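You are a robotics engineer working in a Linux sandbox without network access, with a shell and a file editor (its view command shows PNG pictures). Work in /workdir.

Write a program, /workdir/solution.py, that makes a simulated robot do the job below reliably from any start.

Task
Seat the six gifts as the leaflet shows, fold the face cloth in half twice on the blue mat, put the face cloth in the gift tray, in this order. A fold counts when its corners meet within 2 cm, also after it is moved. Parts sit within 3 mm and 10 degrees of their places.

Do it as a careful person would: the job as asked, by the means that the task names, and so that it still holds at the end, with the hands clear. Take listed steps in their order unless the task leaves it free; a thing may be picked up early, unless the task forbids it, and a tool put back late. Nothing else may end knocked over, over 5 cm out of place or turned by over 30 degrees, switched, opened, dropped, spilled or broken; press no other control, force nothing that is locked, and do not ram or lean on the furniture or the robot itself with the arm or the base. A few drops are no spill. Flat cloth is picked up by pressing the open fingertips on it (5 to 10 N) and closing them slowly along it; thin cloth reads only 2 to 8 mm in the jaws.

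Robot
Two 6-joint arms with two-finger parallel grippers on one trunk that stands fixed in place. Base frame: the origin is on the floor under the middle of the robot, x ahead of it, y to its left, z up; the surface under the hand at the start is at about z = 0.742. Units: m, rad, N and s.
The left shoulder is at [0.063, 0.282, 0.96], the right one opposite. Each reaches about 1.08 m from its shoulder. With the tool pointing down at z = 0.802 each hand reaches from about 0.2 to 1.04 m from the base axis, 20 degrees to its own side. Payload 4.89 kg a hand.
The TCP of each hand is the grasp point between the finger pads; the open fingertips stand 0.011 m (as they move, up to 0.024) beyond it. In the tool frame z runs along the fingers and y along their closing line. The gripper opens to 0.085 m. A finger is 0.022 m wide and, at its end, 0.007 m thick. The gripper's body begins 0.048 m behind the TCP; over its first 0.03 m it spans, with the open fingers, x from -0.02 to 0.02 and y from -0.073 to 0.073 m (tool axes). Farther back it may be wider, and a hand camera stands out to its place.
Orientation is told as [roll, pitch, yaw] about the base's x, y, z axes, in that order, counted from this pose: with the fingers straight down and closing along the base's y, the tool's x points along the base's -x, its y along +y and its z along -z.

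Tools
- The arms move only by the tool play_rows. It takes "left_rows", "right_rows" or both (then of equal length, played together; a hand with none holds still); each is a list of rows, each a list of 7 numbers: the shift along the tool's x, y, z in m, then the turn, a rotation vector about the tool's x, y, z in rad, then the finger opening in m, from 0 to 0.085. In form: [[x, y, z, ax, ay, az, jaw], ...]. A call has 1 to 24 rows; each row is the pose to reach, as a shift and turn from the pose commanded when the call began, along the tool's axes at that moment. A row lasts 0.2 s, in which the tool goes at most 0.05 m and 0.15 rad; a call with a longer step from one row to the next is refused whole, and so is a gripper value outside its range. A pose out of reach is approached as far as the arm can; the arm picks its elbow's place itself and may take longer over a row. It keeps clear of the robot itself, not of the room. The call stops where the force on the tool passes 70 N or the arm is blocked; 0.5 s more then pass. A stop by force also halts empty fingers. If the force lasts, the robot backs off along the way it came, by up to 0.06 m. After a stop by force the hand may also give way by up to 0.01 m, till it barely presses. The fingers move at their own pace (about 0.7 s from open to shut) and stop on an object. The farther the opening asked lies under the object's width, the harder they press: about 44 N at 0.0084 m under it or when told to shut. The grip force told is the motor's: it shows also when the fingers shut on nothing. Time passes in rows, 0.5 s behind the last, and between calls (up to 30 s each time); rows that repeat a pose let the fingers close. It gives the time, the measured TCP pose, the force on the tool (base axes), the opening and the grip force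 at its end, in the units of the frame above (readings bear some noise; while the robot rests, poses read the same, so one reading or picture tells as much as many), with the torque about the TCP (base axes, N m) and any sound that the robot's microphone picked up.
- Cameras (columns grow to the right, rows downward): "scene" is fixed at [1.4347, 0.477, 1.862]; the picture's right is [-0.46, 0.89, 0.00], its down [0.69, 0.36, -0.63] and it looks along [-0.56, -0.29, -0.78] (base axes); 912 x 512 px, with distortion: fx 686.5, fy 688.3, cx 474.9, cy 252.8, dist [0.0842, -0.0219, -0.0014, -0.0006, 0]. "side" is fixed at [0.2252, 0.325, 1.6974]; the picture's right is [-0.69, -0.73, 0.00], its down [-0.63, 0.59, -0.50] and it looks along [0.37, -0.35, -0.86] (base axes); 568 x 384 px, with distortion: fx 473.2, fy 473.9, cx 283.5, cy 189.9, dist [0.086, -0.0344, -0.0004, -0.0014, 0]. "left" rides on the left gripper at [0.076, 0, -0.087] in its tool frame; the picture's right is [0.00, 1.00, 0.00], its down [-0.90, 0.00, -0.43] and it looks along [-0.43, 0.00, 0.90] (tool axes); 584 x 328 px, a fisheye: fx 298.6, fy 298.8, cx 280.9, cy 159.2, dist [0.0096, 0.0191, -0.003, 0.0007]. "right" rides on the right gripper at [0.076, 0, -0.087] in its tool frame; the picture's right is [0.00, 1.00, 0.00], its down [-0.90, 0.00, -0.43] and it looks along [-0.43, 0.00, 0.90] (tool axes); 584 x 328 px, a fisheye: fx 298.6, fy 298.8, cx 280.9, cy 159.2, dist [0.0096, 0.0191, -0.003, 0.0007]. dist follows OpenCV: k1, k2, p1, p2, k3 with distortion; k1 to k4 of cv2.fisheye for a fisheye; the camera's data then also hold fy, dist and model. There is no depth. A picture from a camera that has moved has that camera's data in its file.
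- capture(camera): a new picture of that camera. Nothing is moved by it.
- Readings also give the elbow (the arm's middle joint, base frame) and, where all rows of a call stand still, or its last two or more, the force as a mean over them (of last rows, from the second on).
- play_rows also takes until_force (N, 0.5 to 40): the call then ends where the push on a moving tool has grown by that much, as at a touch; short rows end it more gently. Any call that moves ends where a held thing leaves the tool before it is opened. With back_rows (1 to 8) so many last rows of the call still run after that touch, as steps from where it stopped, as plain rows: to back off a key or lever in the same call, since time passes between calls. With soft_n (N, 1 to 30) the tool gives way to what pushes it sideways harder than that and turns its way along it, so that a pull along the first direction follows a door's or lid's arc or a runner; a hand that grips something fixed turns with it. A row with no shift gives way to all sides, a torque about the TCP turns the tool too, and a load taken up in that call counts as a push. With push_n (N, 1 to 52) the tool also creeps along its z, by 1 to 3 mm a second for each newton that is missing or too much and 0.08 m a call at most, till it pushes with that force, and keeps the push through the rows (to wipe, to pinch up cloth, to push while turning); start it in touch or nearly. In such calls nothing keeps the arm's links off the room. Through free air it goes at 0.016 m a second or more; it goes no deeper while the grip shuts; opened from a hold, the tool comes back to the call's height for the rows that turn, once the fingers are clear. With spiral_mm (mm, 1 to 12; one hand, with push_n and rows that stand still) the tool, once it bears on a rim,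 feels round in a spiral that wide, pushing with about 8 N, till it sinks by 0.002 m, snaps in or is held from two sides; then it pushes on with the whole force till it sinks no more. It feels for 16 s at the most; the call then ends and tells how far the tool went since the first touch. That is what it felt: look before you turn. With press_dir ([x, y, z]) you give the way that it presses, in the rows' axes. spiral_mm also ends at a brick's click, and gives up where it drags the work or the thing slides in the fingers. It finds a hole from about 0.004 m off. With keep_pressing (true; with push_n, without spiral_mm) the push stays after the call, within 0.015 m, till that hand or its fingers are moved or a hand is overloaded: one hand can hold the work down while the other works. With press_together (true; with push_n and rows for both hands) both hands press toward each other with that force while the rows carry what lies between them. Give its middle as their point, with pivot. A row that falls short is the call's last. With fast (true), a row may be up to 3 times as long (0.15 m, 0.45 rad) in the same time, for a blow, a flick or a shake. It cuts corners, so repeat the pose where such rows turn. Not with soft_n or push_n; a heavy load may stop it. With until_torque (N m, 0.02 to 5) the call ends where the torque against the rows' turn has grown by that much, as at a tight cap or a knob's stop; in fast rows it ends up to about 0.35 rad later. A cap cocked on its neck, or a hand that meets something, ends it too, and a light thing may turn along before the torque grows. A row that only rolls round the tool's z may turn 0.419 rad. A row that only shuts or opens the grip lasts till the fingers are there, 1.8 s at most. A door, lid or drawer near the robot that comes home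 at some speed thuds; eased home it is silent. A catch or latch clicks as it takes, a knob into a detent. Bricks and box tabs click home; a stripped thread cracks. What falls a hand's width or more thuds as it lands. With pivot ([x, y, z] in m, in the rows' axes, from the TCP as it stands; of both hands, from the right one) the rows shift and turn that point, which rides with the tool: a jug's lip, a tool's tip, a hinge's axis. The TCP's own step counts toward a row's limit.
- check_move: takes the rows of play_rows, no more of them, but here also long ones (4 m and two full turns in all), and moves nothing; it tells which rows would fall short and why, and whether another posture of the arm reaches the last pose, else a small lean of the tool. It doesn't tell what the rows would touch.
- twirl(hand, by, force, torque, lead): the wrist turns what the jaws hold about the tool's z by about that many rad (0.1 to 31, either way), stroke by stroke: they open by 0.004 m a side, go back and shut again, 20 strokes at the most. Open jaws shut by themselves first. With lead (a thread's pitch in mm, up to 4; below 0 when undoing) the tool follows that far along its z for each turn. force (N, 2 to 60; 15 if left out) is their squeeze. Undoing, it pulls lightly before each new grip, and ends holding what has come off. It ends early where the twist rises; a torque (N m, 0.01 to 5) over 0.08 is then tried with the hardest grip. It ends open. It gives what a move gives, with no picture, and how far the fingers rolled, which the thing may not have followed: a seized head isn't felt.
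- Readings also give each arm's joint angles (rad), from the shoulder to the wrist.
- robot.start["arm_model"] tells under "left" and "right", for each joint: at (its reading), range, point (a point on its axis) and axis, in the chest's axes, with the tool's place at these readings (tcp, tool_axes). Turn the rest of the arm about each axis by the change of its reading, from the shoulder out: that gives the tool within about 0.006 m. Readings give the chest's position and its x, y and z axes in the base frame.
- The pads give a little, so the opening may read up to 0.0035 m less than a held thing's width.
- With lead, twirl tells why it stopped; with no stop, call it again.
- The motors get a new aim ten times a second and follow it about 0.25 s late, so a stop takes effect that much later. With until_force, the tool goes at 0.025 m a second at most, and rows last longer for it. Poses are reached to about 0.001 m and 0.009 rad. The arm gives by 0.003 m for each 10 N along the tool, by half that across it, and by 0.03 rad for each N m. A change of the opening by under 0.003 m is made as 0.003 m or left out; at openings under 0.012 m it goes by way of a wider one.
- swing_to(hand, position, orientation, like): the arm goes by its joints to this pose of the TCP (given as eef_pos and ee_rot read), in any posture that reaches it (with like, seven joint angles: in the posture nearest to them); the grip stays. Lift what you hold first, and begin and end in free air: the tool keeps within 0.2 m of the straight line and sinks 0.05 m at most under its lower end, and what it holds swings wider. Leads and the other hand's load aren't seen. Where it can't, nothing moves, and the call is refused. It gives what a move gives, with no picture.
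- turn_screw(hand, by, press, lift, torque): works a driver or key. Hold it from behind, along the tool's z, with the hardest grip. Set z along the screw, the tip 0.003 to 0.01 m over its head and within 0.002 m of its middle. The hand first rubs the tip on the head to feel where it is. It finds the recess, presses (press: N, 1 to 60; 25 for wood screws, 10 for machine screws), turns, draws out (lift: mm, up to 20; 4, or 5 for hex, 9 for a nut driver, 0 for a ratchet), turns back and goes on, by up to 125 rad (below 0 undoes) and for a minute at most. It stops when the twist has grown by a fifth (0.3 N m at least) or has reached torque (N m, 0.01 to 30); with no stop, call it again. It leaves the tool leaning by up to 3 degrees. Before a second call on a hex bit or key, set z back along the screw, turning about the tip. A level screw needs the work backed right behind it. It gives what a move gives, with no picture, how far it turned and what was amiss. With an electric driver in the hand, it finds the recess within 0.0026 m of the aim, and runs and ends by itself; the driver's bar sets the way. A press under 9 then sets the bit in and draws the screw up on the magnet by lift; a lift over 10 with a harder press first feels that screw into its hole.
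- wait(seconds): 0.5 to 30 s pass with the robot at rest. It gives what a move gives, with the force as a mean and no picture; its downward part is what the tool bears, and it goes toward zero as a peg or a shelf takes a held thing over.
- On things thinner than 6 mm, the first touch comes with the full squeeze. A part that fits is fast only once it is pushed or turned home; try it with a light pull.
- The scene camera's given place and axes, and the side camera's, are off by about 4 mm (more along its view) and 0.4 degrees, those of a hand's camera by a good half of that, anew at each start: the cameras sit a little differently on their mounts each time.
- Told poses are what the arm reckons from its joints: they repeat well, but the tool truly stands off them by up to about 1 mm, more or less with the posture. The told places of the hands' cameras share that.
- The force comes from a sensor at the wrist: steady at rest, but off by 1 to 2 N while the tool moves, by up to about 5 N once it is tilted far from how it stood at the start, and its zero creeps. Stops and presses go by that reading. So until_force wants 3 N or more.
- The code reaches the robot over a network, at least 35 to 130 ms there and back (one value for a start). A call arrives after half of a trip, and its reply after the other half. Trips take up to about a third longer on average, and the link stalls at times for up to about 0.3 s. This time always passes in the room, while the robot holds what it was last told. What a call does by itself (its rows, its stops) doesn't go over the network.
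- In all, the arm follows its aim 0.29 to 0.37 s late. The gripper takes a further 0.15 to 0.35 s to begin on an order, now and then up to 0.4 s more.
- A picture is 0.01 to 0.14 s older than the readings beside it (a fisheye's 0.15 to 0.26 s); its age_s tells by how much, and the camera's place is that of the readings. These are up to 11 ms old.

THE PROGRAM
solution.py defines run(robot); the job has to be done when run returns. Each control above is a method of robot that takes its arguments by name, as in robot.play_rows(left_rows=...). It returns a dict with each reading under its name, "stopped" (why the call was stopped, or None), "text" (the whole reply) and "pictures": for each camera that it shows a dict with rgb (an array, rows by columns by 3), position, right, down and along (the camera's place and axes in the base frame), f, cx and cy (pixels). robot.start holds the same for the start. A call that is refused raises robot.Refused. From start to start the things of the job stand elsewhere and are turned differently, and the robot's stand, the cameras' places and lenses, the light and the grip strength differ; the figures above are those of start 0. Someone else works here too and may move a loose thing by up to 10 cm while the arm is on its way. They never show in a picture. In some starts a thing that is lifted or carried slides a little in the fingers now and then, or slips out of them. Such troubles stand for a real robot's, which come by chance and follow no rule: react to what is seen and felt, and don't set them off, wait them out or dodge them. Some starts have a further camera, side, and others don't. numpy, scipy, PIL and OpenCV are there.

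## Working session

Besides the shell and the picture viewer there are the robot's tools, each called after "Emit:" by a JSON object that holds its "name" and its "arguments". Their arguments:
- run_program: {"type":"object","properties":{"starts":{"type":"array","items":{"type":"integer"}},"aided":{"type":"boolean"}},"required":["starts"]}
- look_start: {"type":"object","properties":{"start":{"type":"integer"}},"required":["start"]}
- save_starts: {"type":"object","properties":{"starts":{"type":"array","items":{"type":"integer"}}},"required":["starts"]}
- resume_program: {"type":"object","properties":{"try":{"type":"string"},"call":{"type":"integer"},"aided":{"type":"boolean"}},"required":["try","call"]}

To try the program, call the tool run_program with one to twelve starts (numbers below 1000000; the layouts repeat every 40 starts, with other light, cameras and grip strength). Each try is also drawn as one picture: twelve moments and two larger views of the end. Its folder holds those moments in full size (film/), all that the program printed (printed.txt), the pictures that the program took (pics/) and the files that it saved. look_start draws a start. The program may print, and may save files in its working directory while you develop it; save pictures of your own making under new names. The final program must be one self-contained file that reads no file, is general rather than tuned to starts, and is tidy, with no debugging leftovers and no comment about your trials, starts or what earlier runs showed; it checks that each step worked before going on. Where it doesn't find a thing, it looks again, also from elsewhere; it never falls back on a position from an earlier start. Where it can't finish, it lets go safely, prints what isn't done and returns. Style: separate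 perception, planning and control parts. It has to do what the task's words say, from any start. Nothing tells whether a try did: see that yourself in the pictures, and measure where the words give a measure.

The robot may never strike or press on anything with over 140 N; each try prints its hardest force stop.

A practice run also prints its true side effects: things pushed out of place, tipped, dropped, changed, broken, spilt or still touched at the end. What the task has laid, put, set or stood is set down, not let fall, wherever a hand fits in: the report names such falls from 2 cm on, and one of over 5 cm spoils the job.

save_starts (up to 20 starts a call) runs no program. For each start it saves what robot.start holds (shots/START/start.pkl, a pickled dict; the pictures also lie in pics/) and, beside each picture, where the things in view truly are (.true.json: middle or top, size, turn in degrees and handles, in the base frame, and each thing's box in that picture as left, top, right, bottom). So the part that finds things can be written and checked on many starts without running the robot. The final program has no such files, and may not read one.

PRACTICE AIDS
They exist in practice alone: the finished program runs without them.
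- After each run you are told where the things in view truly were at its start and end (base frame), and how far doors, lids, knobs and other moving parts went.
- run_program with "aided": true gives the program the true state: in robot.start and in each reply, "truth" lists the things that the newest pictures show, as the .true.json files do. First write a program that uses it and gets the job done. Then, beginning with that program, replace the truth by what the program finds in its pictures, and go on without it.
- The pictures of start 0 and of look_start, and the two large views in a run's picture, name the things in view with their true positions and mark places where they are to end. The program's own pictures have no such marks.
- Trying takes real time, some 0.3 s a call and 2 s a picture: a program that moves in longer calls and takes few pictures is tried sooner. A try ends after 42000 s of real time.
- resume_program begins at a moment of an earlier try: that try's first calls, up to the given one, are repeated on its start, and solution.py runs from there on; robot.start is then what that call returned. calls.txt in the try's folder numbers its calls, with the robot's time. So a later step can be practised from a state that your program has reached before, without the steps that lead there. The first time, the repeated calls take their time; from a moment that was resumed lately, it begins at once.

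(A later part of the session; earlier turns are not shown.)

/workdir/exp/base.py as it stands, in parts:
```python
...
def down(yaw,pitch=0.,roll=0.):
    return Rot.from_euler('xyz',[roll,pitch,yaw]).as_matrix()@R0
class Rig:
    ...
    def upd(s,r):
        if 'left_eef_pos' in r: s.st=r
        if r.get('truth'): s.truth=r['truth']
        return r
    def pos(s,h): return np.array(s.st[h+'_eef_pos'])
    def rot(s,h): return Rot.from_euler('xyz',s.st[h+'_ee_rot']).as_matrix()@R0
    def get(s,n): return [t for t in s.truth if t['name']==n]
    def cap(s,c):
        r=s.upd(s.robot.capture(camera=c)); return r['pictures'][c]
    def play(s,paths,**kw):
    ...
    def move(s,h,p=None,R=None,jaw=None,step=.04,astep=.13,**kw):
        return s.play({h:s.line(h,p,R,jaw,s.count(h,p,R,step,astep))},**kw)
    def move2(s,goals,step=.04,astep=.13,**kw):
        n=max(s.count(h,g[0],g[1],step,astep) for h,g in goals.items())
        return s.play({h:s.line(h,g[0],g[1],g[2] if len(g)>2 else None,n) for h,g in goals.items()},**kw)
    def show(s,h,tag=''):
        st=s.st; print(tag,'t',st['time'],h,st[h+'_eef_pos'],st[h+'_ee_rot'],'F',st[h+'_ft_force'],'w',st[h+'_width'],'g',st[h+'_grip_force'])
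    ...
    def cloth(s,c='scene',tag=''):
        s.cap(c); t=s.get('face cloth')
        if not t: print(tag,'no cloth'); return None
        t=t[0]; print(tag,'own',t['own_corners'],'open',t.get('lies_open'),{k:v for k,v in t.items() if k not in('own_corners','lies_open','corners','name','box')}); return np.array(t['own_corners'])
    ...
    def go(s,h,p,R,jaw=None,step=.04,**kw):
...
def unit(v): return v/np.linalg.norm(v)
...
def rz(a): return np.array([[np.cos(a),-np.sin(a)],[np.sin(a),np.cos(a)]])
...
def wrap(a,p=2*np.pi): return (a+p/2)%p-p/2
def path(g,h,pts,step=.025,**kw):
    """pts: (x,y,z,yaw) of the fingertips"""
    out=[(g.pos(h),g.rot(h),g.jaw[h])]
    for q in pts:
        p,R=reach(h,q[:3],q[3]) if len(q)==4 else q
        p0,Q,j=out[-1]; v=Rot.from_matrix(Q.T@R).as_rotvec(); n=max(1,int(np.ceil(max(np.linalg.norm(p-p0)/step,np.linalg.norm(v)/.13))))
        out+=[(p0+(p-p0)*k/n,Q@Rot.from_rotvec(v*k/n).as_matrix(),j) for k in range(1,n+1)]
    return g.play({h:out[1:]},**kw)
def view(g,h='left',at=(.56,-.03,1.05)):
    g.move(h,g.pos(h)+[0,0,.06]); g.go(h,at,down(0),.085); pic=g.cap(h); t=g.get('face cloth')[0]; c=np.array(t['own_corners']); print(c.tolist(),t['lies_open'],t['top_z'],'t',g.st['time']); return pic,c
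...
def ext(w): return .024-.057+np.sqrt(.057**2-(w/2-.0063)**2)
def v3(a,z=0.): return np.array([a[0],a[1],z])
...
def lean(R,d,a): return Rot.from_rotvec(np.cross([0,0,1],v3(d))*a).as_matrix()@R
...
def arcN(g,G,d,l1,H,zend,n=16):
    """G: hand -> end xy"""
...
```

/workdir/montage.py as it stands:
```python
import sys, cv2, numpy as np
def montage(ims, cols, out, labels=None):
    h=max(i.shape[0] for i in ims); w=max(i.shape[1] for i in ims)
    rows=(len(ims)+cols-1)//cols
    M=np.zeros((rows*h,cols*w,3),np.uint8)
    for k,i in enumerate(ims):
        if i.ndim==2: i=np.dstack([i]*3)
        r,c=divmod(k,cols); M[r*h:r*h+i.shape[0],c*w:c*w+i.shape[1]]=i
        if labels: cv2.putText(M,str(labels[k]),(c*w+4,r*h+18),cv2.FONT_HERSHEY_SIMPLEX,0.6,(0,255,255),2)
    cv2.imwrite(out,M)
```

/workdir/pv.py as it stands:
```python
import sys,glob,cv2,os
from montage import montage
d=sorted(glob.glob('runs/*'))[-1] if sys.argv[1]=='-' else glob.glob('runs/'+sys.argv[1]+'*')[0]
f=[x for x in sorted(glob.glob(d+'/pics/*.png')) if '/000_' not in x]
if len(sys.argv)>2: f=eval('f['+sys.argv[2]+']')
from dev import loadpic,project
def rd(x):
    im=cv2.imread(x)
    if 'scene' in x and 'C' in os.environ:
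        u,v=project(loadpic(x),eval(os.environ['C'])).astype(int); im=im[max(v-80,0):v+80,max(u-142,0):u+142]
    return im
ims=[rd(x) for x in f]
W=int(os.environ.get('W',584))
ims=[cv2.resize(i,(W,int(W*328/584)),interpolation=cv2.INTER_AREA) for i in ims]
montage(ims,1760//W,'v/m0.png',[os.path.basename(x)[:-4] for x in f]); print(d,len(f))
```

View /workdir/v/m0.png

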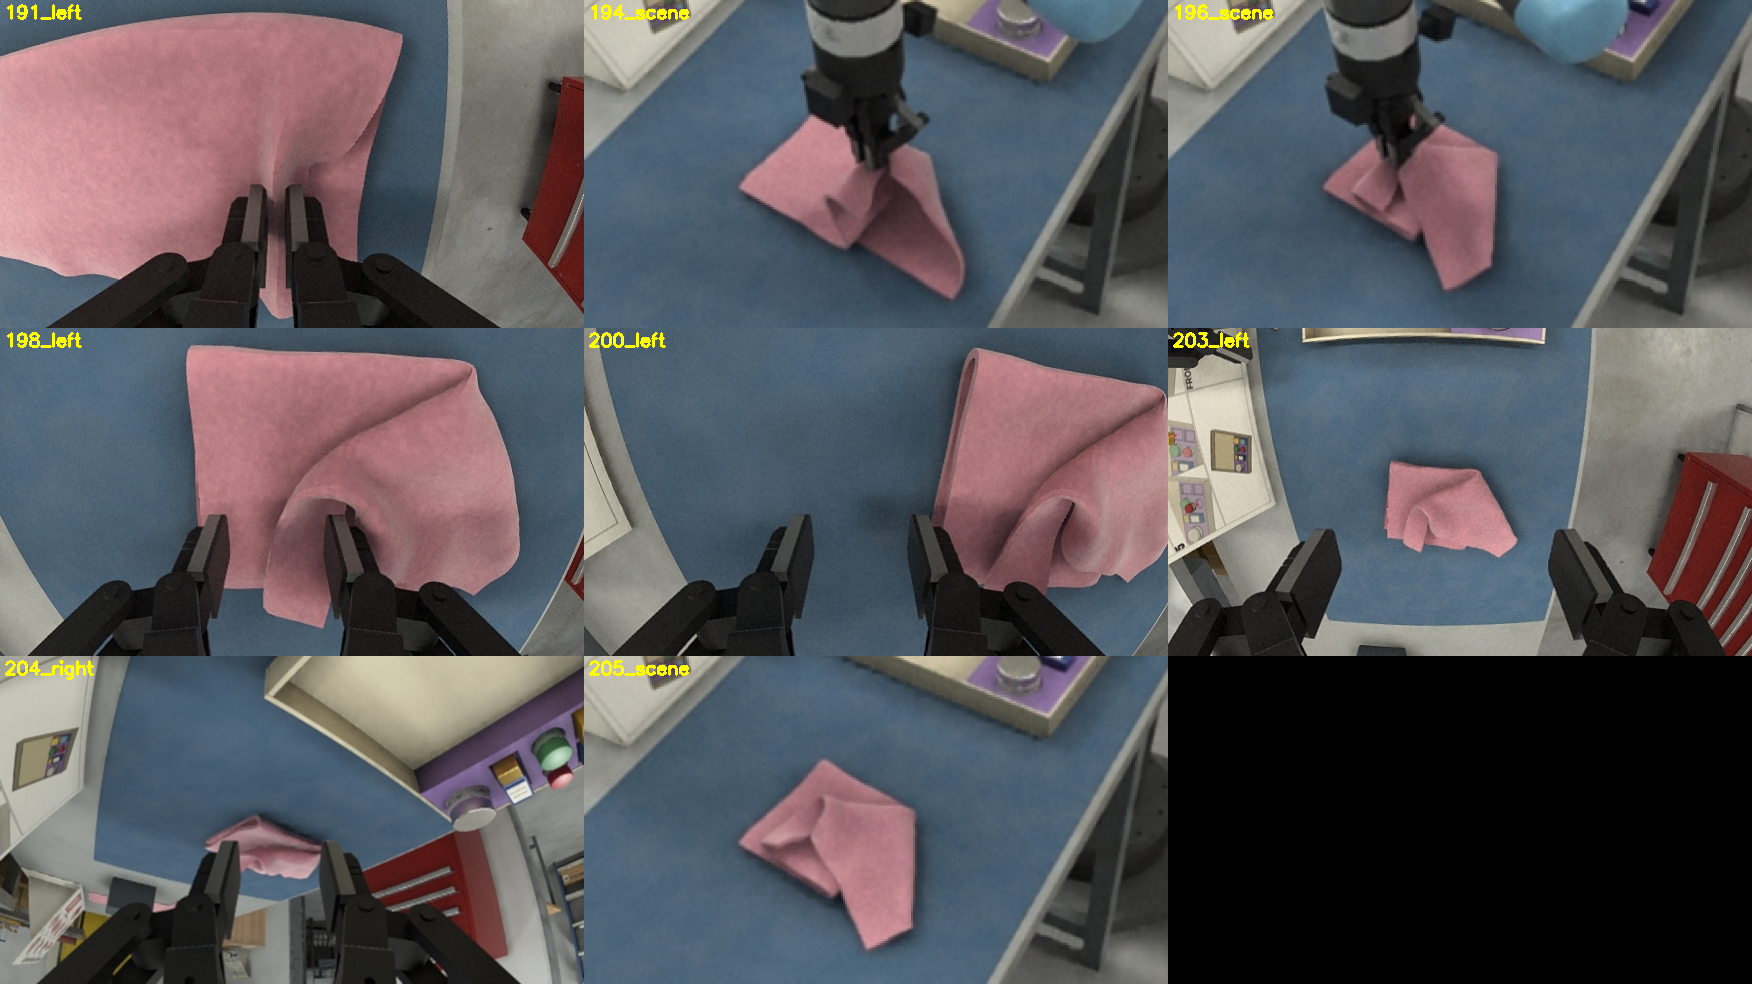

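```bash
cd /workdir
cat >> exp/base.py <<'E'
def scoop(g,h,edge,d,yaw,inset=.038,w0=.05,hh=.008,w1=.012,n=14,sink=.0015,zm=.742):
    def pose(w,up=0):
        al=np.arcsin(hh/(w+.007)); R=lean(down(yaw),d,-al); y=R[:,1]*np.sign(R[:2,1]@d)
        inner=v3(edge+d*inset,zm+hh-sink+up)
        return inner-y*w/2-R[:,2]*ext(w),R,w
    g.go(h,*pose(w0,.07)); g.move(h,*pose(w0,.008)); g.move(h,*pose(w0),step=.003); g.show(h,'touch'); g.cap(h)
    g.play({h:[pose(w) for w in np.linspace(w0,w1,n+1)[1:]]}); g.show(h,'scooped')
    g.move(h,jaw=0); g.show(h,'shut')
E
cat > exp/e10.py <<'E'
def run(robot):
    g=Rig(robot); t0=time.time(); h='left'
    c=np.array(g.get('face cloth')[0]['own_corners'])[:,:2]
    w=.045; a=(c[0]+c[3])/2; b=(c[1]+c[2])/2; d=unit(b-a); e=unit(np.array([-1,.17])); yd=np.arctan2(d[1],d[0])
    E={h:b+e*.055-d*.05}; G=E
    scoop(g,h,a+e*.055,d,yd+np.pi/2); g.cloth('left')
    arcN(g,E,d,0.43,.065,.772)
    g.move2({h:(g.pos(h)+v3(d)*.012,None,.04) for h in G},step=.003); g.cloth('left')
    g.move2({h:(g.pos(h)+v3(d)*.08,None) for h in G},step=.01); g.cloth('left')
    view(g); g.cap('scene')
    print('real',time.time()-t0, g.st['time'])
E
cat exp/base.py exp/e10.py > solution.py
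```

```text
(no output)
```

Emit:
{"name": "resume_program", "arguments": {"try": "013_start23", "call": 150, "aided": true}}

```text
start 23: the program ran to its end; ended at 246 s after 19 calls; force stops 0; side effects: none; picture: runs/015_start23/film.png
truly, at the start (base frame, m): gift tray middle [0.363, -0.057, 0.759], turned 178.0 degrees; face cream jar middle [0.619, -0.235, 0.76], turned 145.0 degrees; serum bottle middle [0.65, 0.059, 0.754], turned 150.0 degrees; eye cream pot middle [0.517, -0.075, 0.756], turned -99.0 degrees; lip balm pot middle [0.558, 0.084, 0.756], turned 130.0 degrees; guest soap middle [0.544, -0.159, 0.754], turned 21.0 degrees; guest soap middle [0.458, 0.138, 0.754], turned 76.0 degrees; face cloth middle [0.831, -0.016, 0.768], its own corners [[0.903, 0.014, 0.745], [0.793, -0.038, 0.747], [0.721, -0.065, 0.745], [0.887, -0.053, 0.774]], 25% lying open; blue mat top [0.615, -0.066, 0.742], turned -179.0 degrees; gift tray top [0.361, -0.11, 0.746], turned 178.0 degrees; gift leaflet middle [0.497, -0.417, 0.873], turned -179.0 degrees; boxed perfume middle [0.778, -0.653, 0.925], turned 98.0 degrees
truly, at the end (base frame, m): gift tray middle [0.363, -0.057, 0.759], turned 178.0 degrees; face cream jar middle [0.436, 0.027, 0.784], turned 158.0 degrees; serum bottle middle [0.382, 0.031, 0.778], turned 178.0 degrees; eye cream pot middle [0.335, 0.007, 0.78], turned -100.0 degrees; lip balm pot middle [0.336, 0.059, 0.78], turned 131.0 degrees; guest soap middle [0.288, 0.009, 0.778], turned -2.0 degrees; guest soap middle [0.29, 0.059, 0.778], turned -2.0 degrees; face cloth middle [0.7, -0.054, 0.755], its own corners [[0.745, -0.097, 0.768], [0.745, -0.13, 0.745], [0.759, -0.126, 0.748], [0.759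, -0.126, 0.757]], 27% lying open; blue mat top [0.615, -0.066, 0.742], turned -179.0 degrees; gift tray top [0.361, -0.11, 0.746], turned 178.0 degrees; gift leaflet middle [0.497, -0.417, 0.873], turned -179.0 degrees
touch t 228.4 left [0.726, 0.1252, 0.7673] [-0.145, -0.002, -0.107] F [0.1, -0.9, 2.4] w 0.0499 g 0.1
scooped t 231.9 left [0.7235, 0.1144, 0.7691] [-0.429, 0.0, -0.117] F [-0.4, 1.5, 5.4] w 0.0134 g 7.4
shut t 233.7 left [0.7235, 0.1136, 0.769] [-0.433, 0.0, -0.119] F [-0.4, 0.9, 4.6] w 0.0112 g 23.9
 own [[0.762, 0.1, 0.747], [0.745, -0.13, 0.745], [0.759, -0.125, 0.747], [0.78, 0.126, 0.745]] open 0.5 {'centre': [0.706, 0.006, 0.749], 'top_z': 0.771}
 own [[0.746, 0.021, 0.821], [0.745, -0.13, 0.745], [0.759, -0.125, 0.747], [0.773, 0.035, 0.823]] open 0.33 {'centre': [0.705, -0.018, 0.77], 'top_z': 0.85}
over t 238.3 left [0.7031, -0.0691, 0.796] [-0.002, 0.002, -0.117] F [0.0, 0.0, 0.9] w 0.0109 g 22.8
 own [[0.733, -0.066, 0.777], [0.745, -0.13, 0.745], [0.759, -0.126, 0.747], [0.766, -0.063, 0.788]] open 0.27 {'centre': [0.702, -0.049, 0.757], 'top_z': 0.805}
 own [[0.745, -0.095, 0.776], [0.745, -0.13, 0.745], [0.759, -0.126, 0.748], [0.759, -0.122, 0.77]] open 0.27 {'centre': [0.702, -0.051, 0.757], 'top_z': 0.804}
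 own [[0.745, -0.097, 0.768], [0.745, -0.13, 0.745], [0.759, -0.126, 0.748], [0.759, -0.126, 0.757]] open 0.27 {'centre': [0.7, -0.054, 0.755], 'top_z': 0.79}
[[0.745, -0.097, 0.768], [0.745, -0.13, 0.745], [0.759, -0.126, 0.748], [0.759, -0.126, 0.757]] 0.27 0.79 t 245.6
real 65.3433895111084 245.6
```

```bash
cd /workdir; C=[.7,0,.78] python3 pv.py - 1:; tail -1 $(ls -d runs/*|tail -1)/calls.txt
```

```text
runs/015_start23 8
169 245.7 s capture
```

View /workdir/v/m0.png

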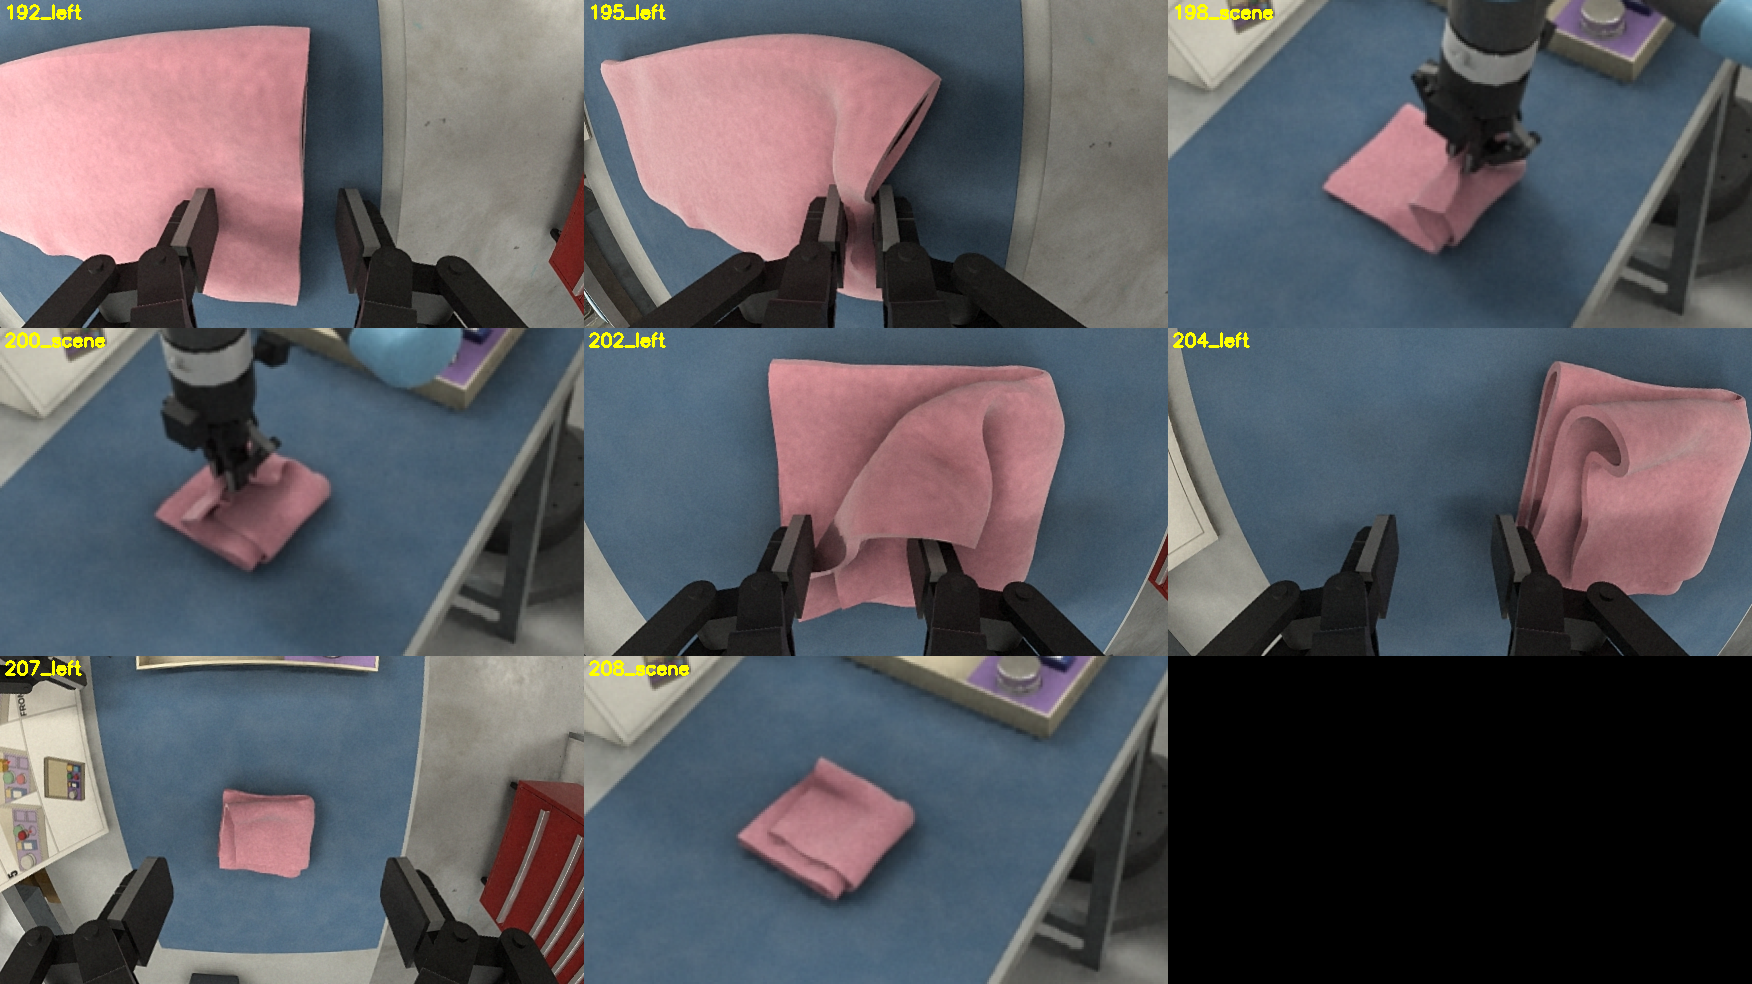

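```bash
cd /workdir
cat >> exp/base.py <<'E'
def peek(g,h,xy,yaw,z=.80,pitch=-.55):
    R=down(yaw,pitch); al=R@np.array([-.431,0,.9024]); p=v3(xy,.755)-al*.15-R@np.array([.076,0,-.087]); p[2]=max(p[2],z)
    g.go(h,p+[0,0,.05],R,.085); g.go(h,p,R); g.cloth(h); g.go(h,p+[0,0,.05],R)
E
cat > exp/e11.py <<'E'
def run(robot):
    g=Rig(robot); t0=time.time(); h='left'
    c=np.array(g.get('face cloth')[0]['own_corners'])[:,:2]
    d=unit(np.array([-.11,-1])); e=np.array([-1,.11])
    peek(g,h,[.76,-.065],-2.6,.815)
    for F in (1.5,3):
        a=c[0]+e*.015-d*.05; R=down(0)
        g.go(h,[*a,.85],R,0); g.move(h,[*a,.80],R); g.move(h,[*a,.77],R,step=.002,until_force=2); g.show(h,'touch')
        v=R.T@v3(d*.03); n=8
        g.upd(g.robot.play_rows(**{h+'_rows':[[*map(float,v*k/n),0,0,0,0] for k in [0,0]+list(range(1,n+1))]},push_n=F)); g.show(h,'wiped')
        g.move(h,g.pos(h)+[0,0,.06]); peek(g,h,[.76,-.065],-2.6,.815)
        c=np.array(g.get('face cloth')[0]['own_corners'])[:,:2]
    view(g); g.cap('scene')
    print('real',time.time()-t0, g.st['time'])
E
cat exp/base.py exp/e11.py > solution.py
```

```text
(no output)
```

Emit:
{"name": "resume_program", "arguments": {"try": "015_start23", "call": 169, "aided": true}}

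```text
start 23: the program ran to its end; ended at 297 s after 26 calls; force stops 0; side effects: none; picture: runs/016_start23/film.png
truly, at the start (base frame, m): gift tray middle [0.363, -0.057, 0.759], turned 178.0 degrees; face cream jar middle [0.619, -0.235, 0.76], turned 145.0 degrees; serum bottle middle [0.65, 0.059, 0.754], turned 150.0 degrees; eye cream pot middle [0.517, -0.075, 0.756], turned -99.0 degrees; lip balm pot middle [0.558, 0.084, 0.756], turned 130.0 degrees; guest soap middle [0.544, -0.159, 0.754], turned 21.0 degrees; guest soap middle [0.458, 0.138, 0.754], turned 76.0 degrees; face cloth middle [0.831, -0.016, 0.768], its own corners [[0.903, 0.014, 0.745], [0.793, -0.038, 0.747], [0.721, -0.065, 0.745], [0.887, -0.053, 0.774]], 25% lying open; blue mat top [0.615, -0.066, 0.742], turned -179.0 degrees; gift tray top [0.361, -0.11, 0.746], turned 178.0 degrees; gift leaflet middle [0.497, -0.417, 0.873], turned -179.0 degrees; boxed perfume middle [0.778, -0.653, 0.925], turned 98.0 degrees
truly, at the end (base frame, m): gift tray middle [0.363, -0.057, 0.759], turned 178.0 degrees; face cream jar middle [0.436, 0.027, 0.784], turned 158.0 degrees; serum bottle middle [0.382, 0.031, 0.778], turned 178.0 degrees; eye cream pot middle [0.335, 0.007, 0.78], turned -100.0 degrees; lip balm pot middle [0.336, 0.059, 0.78], turned 131.0 degrees; guest soap middle [0.288, 0.009, 0.778], turned -2.0 degrees; guest soap middle [0.29, 0.059, 0.778], turned -2.0 degrees; face cloth middle [0.698, -0.076, 0.755], its own corners [[0.733, -0.146, 0.765], [0.744, -0.132, 0.745], [0.751, -0.149, 0.747], [0.745, -0.164, 0.752]], 28% lying open; blue mat top [0.615, -0.066, 0.742], turned -179.0 degrees; gift tray top [0.361, -0.11,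 0.746], turned 178.0 degrees; gift leaflet middle [0.497, -0.417, 0.873], turned -179.0 degrees
truly, parts that move: mailer right inner wall turns from 90 (shut) to 0 (open) degrees: 0 at the start, 0 to 0 on the way, 0 at the end
SHORT [ 0.7609 -0.0555  0.8723] [ 0.7734 -0.057   0.865 ] (np.float64(-0.012865673717042836), np.float64(-2.361312517349411))
SHORT [ 0.7699 -0.0549  0.8244] [ 0.7734 -0.057   0.815 ] (np.float64(-0.005393530264649615), np.float64(-2.361312517349411))
 own [[0.745, -0.097, 0.768], [0.745, -0.13, 0.745], [0.759, -0.126, 0.748], [0.759, -0.126, 0.757]] open 0.27 {'centre': [0.7, -0.054, 0.755], 'top_z': 0.79}
SHORT [ 0.7689 -0.0553  0.835 ] [ 0.7734 -0.057   0.865 ] (np.float64(-0.012865673717042836), np.float64(-2.361312517349411))
touch t 261.6 left [0.7358, -0.0452, 0.7818] [0.002, 0.0, -0.004] F [0.0, -0.2, 2.2] w 0.0 g 20.4
wiped t 264.3 left [0.732, -0.0752, 0.7819] [0.004, 0.0, -0.004] F [0.7, 1.5, 1.2] w 0.0 g 20.2
SHORT [ 0.7683 -0.0574  0.8628] [ 0.7734 -0.057   0.865 ] (np.float64(-0.012865673717042836), np.float64(-2.361312517349411))
SHORT [ 0.7699 -0.0564  0.8264] [ 0.7734 -0.057   0.815 ] (np.float64(-0.005393530264649615), np.float64(-2.361312517349411))
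 own [[0.739, -0.122, 0.768], [0.744, -0.13, 0.745], [0.756, -0.132, 0.749], [0.752, -0.141, 0.756]] open 0.27 {'centre': [0.699, -0.062, 0.755], 'top_z': 0.784}
SHORT [ 0.7695 -0.0558  0.8351] [ 0.7734 -0.057   0.865 ] (np.float64(-0.012865673717042836), np.float64(-2.361312517349411))
touch t 281.1 left [0.7298, -0.0708, 0.7816] [0.002, 0.002, -0.002] F [0.4, -0.2, 1.8] w 0.0 g 18.5
wiped t 283.7 left [0.7261, -0.1, 0.7801] [0.005, 0.002, 0.0] F [0.3, 3.2, 2.8] w 0.0 g 19.0
SHORT [ 0.7672 -0.06    0.8628] [ 0.7734 -0.057   0.865 ] (np.float64(-0.012865673717042836), np.float64(-2.361312517349411))
SHORT [ 0.7699 -0.0569  0.8263] [ 0.7734 -0.057   0.815 ] (np.float64(-0.005393530264649615), np.float64(-2.361312517349411))
 own [[0.733, -0.146, 0.765], [0.744, -0.132, 0.745], [0.751, -0.149, 0.747], [0.745, -0.164, 0.752]] open 0.28 {'centre': [0.698, -0.076, 0.755], 'top_z': 0.78}
SHORT [ 0.7691 -0.056   0.8366] [ 0.7734 -0.057   0.865 ] (np.float64(-0.012865673717042836), np.float64(-2.361312517349411))
[[0.733, -0.146, 0.765], [0.744, -0.132, 0.745], [0.751, -0.149, 0.747], [0.745, -0.164, 0.752]] 0.28 0.78 t 297.3
real 76.20906805992126 297.3
```

```bash
cd /workdir; C=[.7,0,.78] python3 pv.py - 1:; tail -1 $(ls -d runs/*|tail -1)/calls.txt
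```

```text
runs/016_start23 5
195 297.4 s capture
```

View /workdir/v/m0.png

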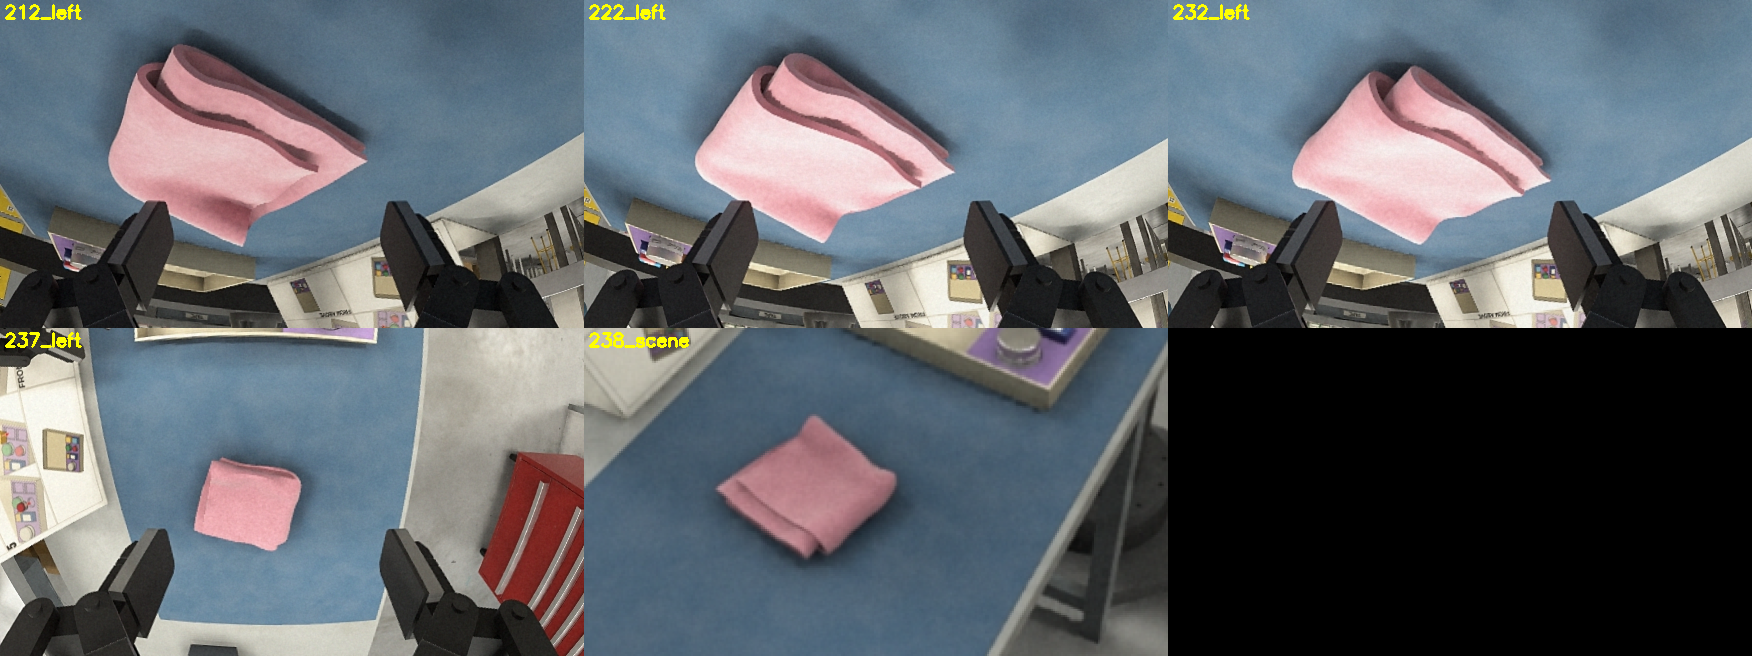

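```bash
cd /workdir
sed -n 180,184p runs/016_start23/calls.txt
cat > exp/e12.py <<'E'
def run(robot):
    g=Rig(robot); t0=time.time(); h='left'
    c=np.array(g.get('face cloth')[0]['own_corners'])[:,:2]
    d=unit(np.array([-.11,-1])); e=np.array([-1,.11])
    def rep(tag,dd):
        c=g.cloth(h)[:,:2]; ee=np.array([dd[1],-dd[0]]); print(tag,np.round((c-c[1])@dd*1000),np.round((c-c[1])@ee*1000))
    rep('before',d)
    if V==1: a=c[1]+e*.055-d*.122; dd=d
    if V==2: a=c[1]-e*.012-d*.04; dd=e
    if V==4: a=c[1]+e*.115-d*.05; dd=-e
    yaw=wrap(np.arctan2(dd[1],dd[0])+np.pi/2,np.pi)
    scoop(g,h,a,dd,yaw,inset=.042,w0=.055,hh=.015,w1=.02); g.cloth(h); g.cloth()
    R=g.rot(h); p=g.pos(h)
    g.go('right',[.45,-.25,1.1],down(.6,-.2))
    path(g,h,[(p+v3(dd*.015,.05),R),(p+v3(dd*.06,.12),R),(p+v3(dd*.09,.17),R)],.015); g.show(h); g.cloth()
    tc=np.array([.361,-.11]); ty=np.radians(178); k=np.round((np.arctan2(dd[1],dd[0])-ty)/(np.pi/2)); ya=ty+k*np.pi/2; d2=np.array([np.cos(ya),np.sin(ya)])
    turn=wrap(ya-np.arctan2(dd[1],dd[0])); R=Rot.from_rotvec([0,0,turn]).as_matrix()@R
    end=v3(tc-d2*.04,p[2]+.008)
    path(g,h,[(end+v3(d2*.10,.16),R)],.03); g.cloth()
    path(g,h,[(end+v3(d2*.10,.115),R),(end+v3(d2*.05,.07),R)],.01); g.cloth()
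    path(g,h,[(end+v3(d2*.015,.025),R),(end,R)],.01); g.show(h); g.cloth()
    g.move(h,g.pos(h)+[0,0,.006],lean(R,d2,.35),.045,step=.002,astep=.05); g.show(h); g.move(h,g.pos(h)+[0,0,.08]); rep('after',rz(turn)@d); g.cloth()
    print('real',time.time()-t0, g.st['time'])
E
sed -i "s/print(tag,'own',t\['own_corners'\],'open',t.get('lies_open'),.*); return/print(tag,'own',t['own_corners'],t.get('lies_open'),t['top_z'],[(k,v) for k,v in t.items() if k not in('own_corners','lies_open','corners','name','box','centre','top_z')]); return/" exp/base.py
(cat exp/base.py exp/e12.py; echo V=1) > solution.py
```

```text
180 271.2 s play_rows
181 271.3 s capture
182 272.2 s play_rows
183 277.1 s play_rows
184 278.1 s play_rows
```

Emit:
{"name": "resume_program", "arguments": {"try": "016_start23", "call": 183, "aided": true}}

```text
start 23: the program ran to its end; ended at 305 s after 22 calls; force stops 0; side effects: none; picture: runs/017_start23/film.png
truly, at the start (base frame, m): gift tray middle [0.363, -0.057, 0.759], turned 178.0 degrees; face cream jar middle [0.619, -0.235, 0.76], turned 145.0 degrees; serum bottle middle [0.65, 0.059, 0.754], turned 150.0 degrees; eye cream pot middle [0.517, -0.075, 0.756], turned -99.0 degrees; lip balm pot middle [0.558, 0.084, 0.756], turned 130.0 degrees; guest soap middle [0.544, -0.159, 0.754], turned 21.0 degrees; guest soap middle [0.458, 0.138, 0.754], turned 76.0 degrees; face cloth middle [0.831, -0.016, 0.768], its own corners [[0.903, 0.014, 0.745], [0.793, -0.038, 0.747], [0.721, -0.065, 0.745], [0.887, -0.053, 0.774]], 25% lying open; blue mat top [0.615, -0.066, 0.742], turned -179.0 degrees; gift tray top [0.361, -0.11, 0.746], turned 178.0 degrees; gift leaflet middle [0.497, -0.417, 0.873], turned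 -179.0 degrees; boxed perfume middle [0.778, -0.653, 0.925], turned 98.0 degrees
truly, at the end (base frame, m): gift tray middle [0.364, -0.054, 0.759], turned 178.0 degrees; face cream jar middle [0.436, 0.03, 0.784], turned 158.0 degrees; serum bottle middle [0.382, 0.034, 0.778], turned 178.0 degrees; eye cream pot middle [0.335, 0.01, 0.78], turned -100.0 degrees; lip balm pot middle [0.336, 0.061, 0.78], turned 131.0 degrees; guest soap middle [0.289, 0.012, 0.778], turned -2.0 degrees; guest soap middle [0.29, 0.062, 0.778], turned -2.0 degrees; face cloth middle [0.363, -0.115, 0.759], its own corners [[0.425, -0.149, 0.773], [0.415, -0.172, 0.749], [0.423, -0.188, 0.752], [0.415, -0.194, 0.761]], 28% lying open; blue mat top [0.615, -0.066, 0.742], turned -179.0 degrees; gift tray top [0.362, -0.107, 0.746], turned 178.0 degrees; gift leaflet middle [0.497, -0.417, 0.873], turned -179.0 degrees
truly, parts that move: mailer right inner wall turns from 90 (shut) to 0 (open) degrees: 0 at the start, 0 to 0 on the way, 0 at the end
 own [[0.739, -0.122, 0.768], [0.744, -0.13, 0.745], [0.756, -0.132, 0.749], [0.752, -0.141, 0.756]] 0.27 0.784 []
before [-7.  0.  1. 10.] [  6.   0. -12.  -9.]
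touch t 280.7 left [0.7018, -0.0132, 0.7694] [-0.249, 0.002, -0.106] F [-0.4, -0.7, 2.8] w 0.055 g 0.1
scooped t 284.2 left [0.7005, -0.0214, 0.7709] [-0.579, -0.003, -0.114] F [0.0, 4.0, 5.4] w 0.0208 g 2.5
shut t 286.2 left [0.7009, -0.0222, 0.7731] [-0.585, -0.002, -0.112] F [0.6, 1.9, 9.4] w 0.0102 g 22.0
 own [[0.745, -0.111, 0.77], [0.745, -0.131, 0.745], [0.758, -0.133, 0.749], [0.754, -0.142, 0.757]] 0.25 0.782 []
 own [[0.745, -0.111, 0.77], [0.745, -0.131, 0.745], [0.758, -0.133, 0.749], [0.754, -0.142, 0.757]] 0.25 0.782 []
 t 292.5 left [0.6904, -0.1132, 0.9381] [-0.581, 0.002, -0.112] F [0.9, -1.3, -0.4] w 0.0096 g 20.4
 own [[0.747, -0.157, 0.86], [0.745, -0.128, 0.804], [0.753, -0.136, 0.81], [0.743, -0.154, 0.809]] 0.13 0.943 []
 own [[0.419, -0.213, 0.862], [0.414, -0.182, 0.806], [0.423, -0.19, 0.811], [0.414, -0.209, 0.811]] 0.12 0.944 []
 own [[0.42, -0.169, 0.775], [0.416, -0.175, 0.749], [0.424, -0.191, 0.749], [0.41, -0.199, 0.782]] 0.18 0.855 []
 t 301.2 left [0.3623, -0.0692, 0.7826] [-0.588, -0.003, -0.035] F [1.0, -2.0, 2.2] w 0.0096 g 20.5
 own [[0.423, -0.149, 0.773], [0.415, -0.174, 0.749], [0.423, -0.19, 0.752], [0.414, -0.196, 0.761]] 0.26 0.788 []
 t 303.5 left [0.3621, -0.0693, 0.7875] [-0.229, 0.0, -0.033] F [0.3, -0.7, -0.2] w 0.0448 g 0.0
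 own [[0.425, -0.149, 0.773], [0.415, -0.172, 0.749], [0.423, -0.188, 0.752], [0.415, -0.194, 0.761]] 0.28 0.788 []
after [-23.   0.  16.  22.] [-9.  0. -9. -1.]
 own [[0.425, -0.149, 0.773], [0.415, -0.172, 0.749], [0.423, -0.188, 0.752], [0.415, -0.194, 0.761]] 0.28 0.788 []
real 128.70228052139282 304.5
```

```bash
cd /workdir; sed -i "s/eval(os.environ\['C'\])/eval(os.environ['C'],{'i':f.index(x)})/" pv.py; C="[.7,-.03,.82] if i<5 else [.36,-.13,.82]" W=440 python3 pv.py - 1:; tail -1 $(ls -d runs/*|tail -1)/calls.txt
```

```text
runs/017_start23 9
205 304.6 s capture
```

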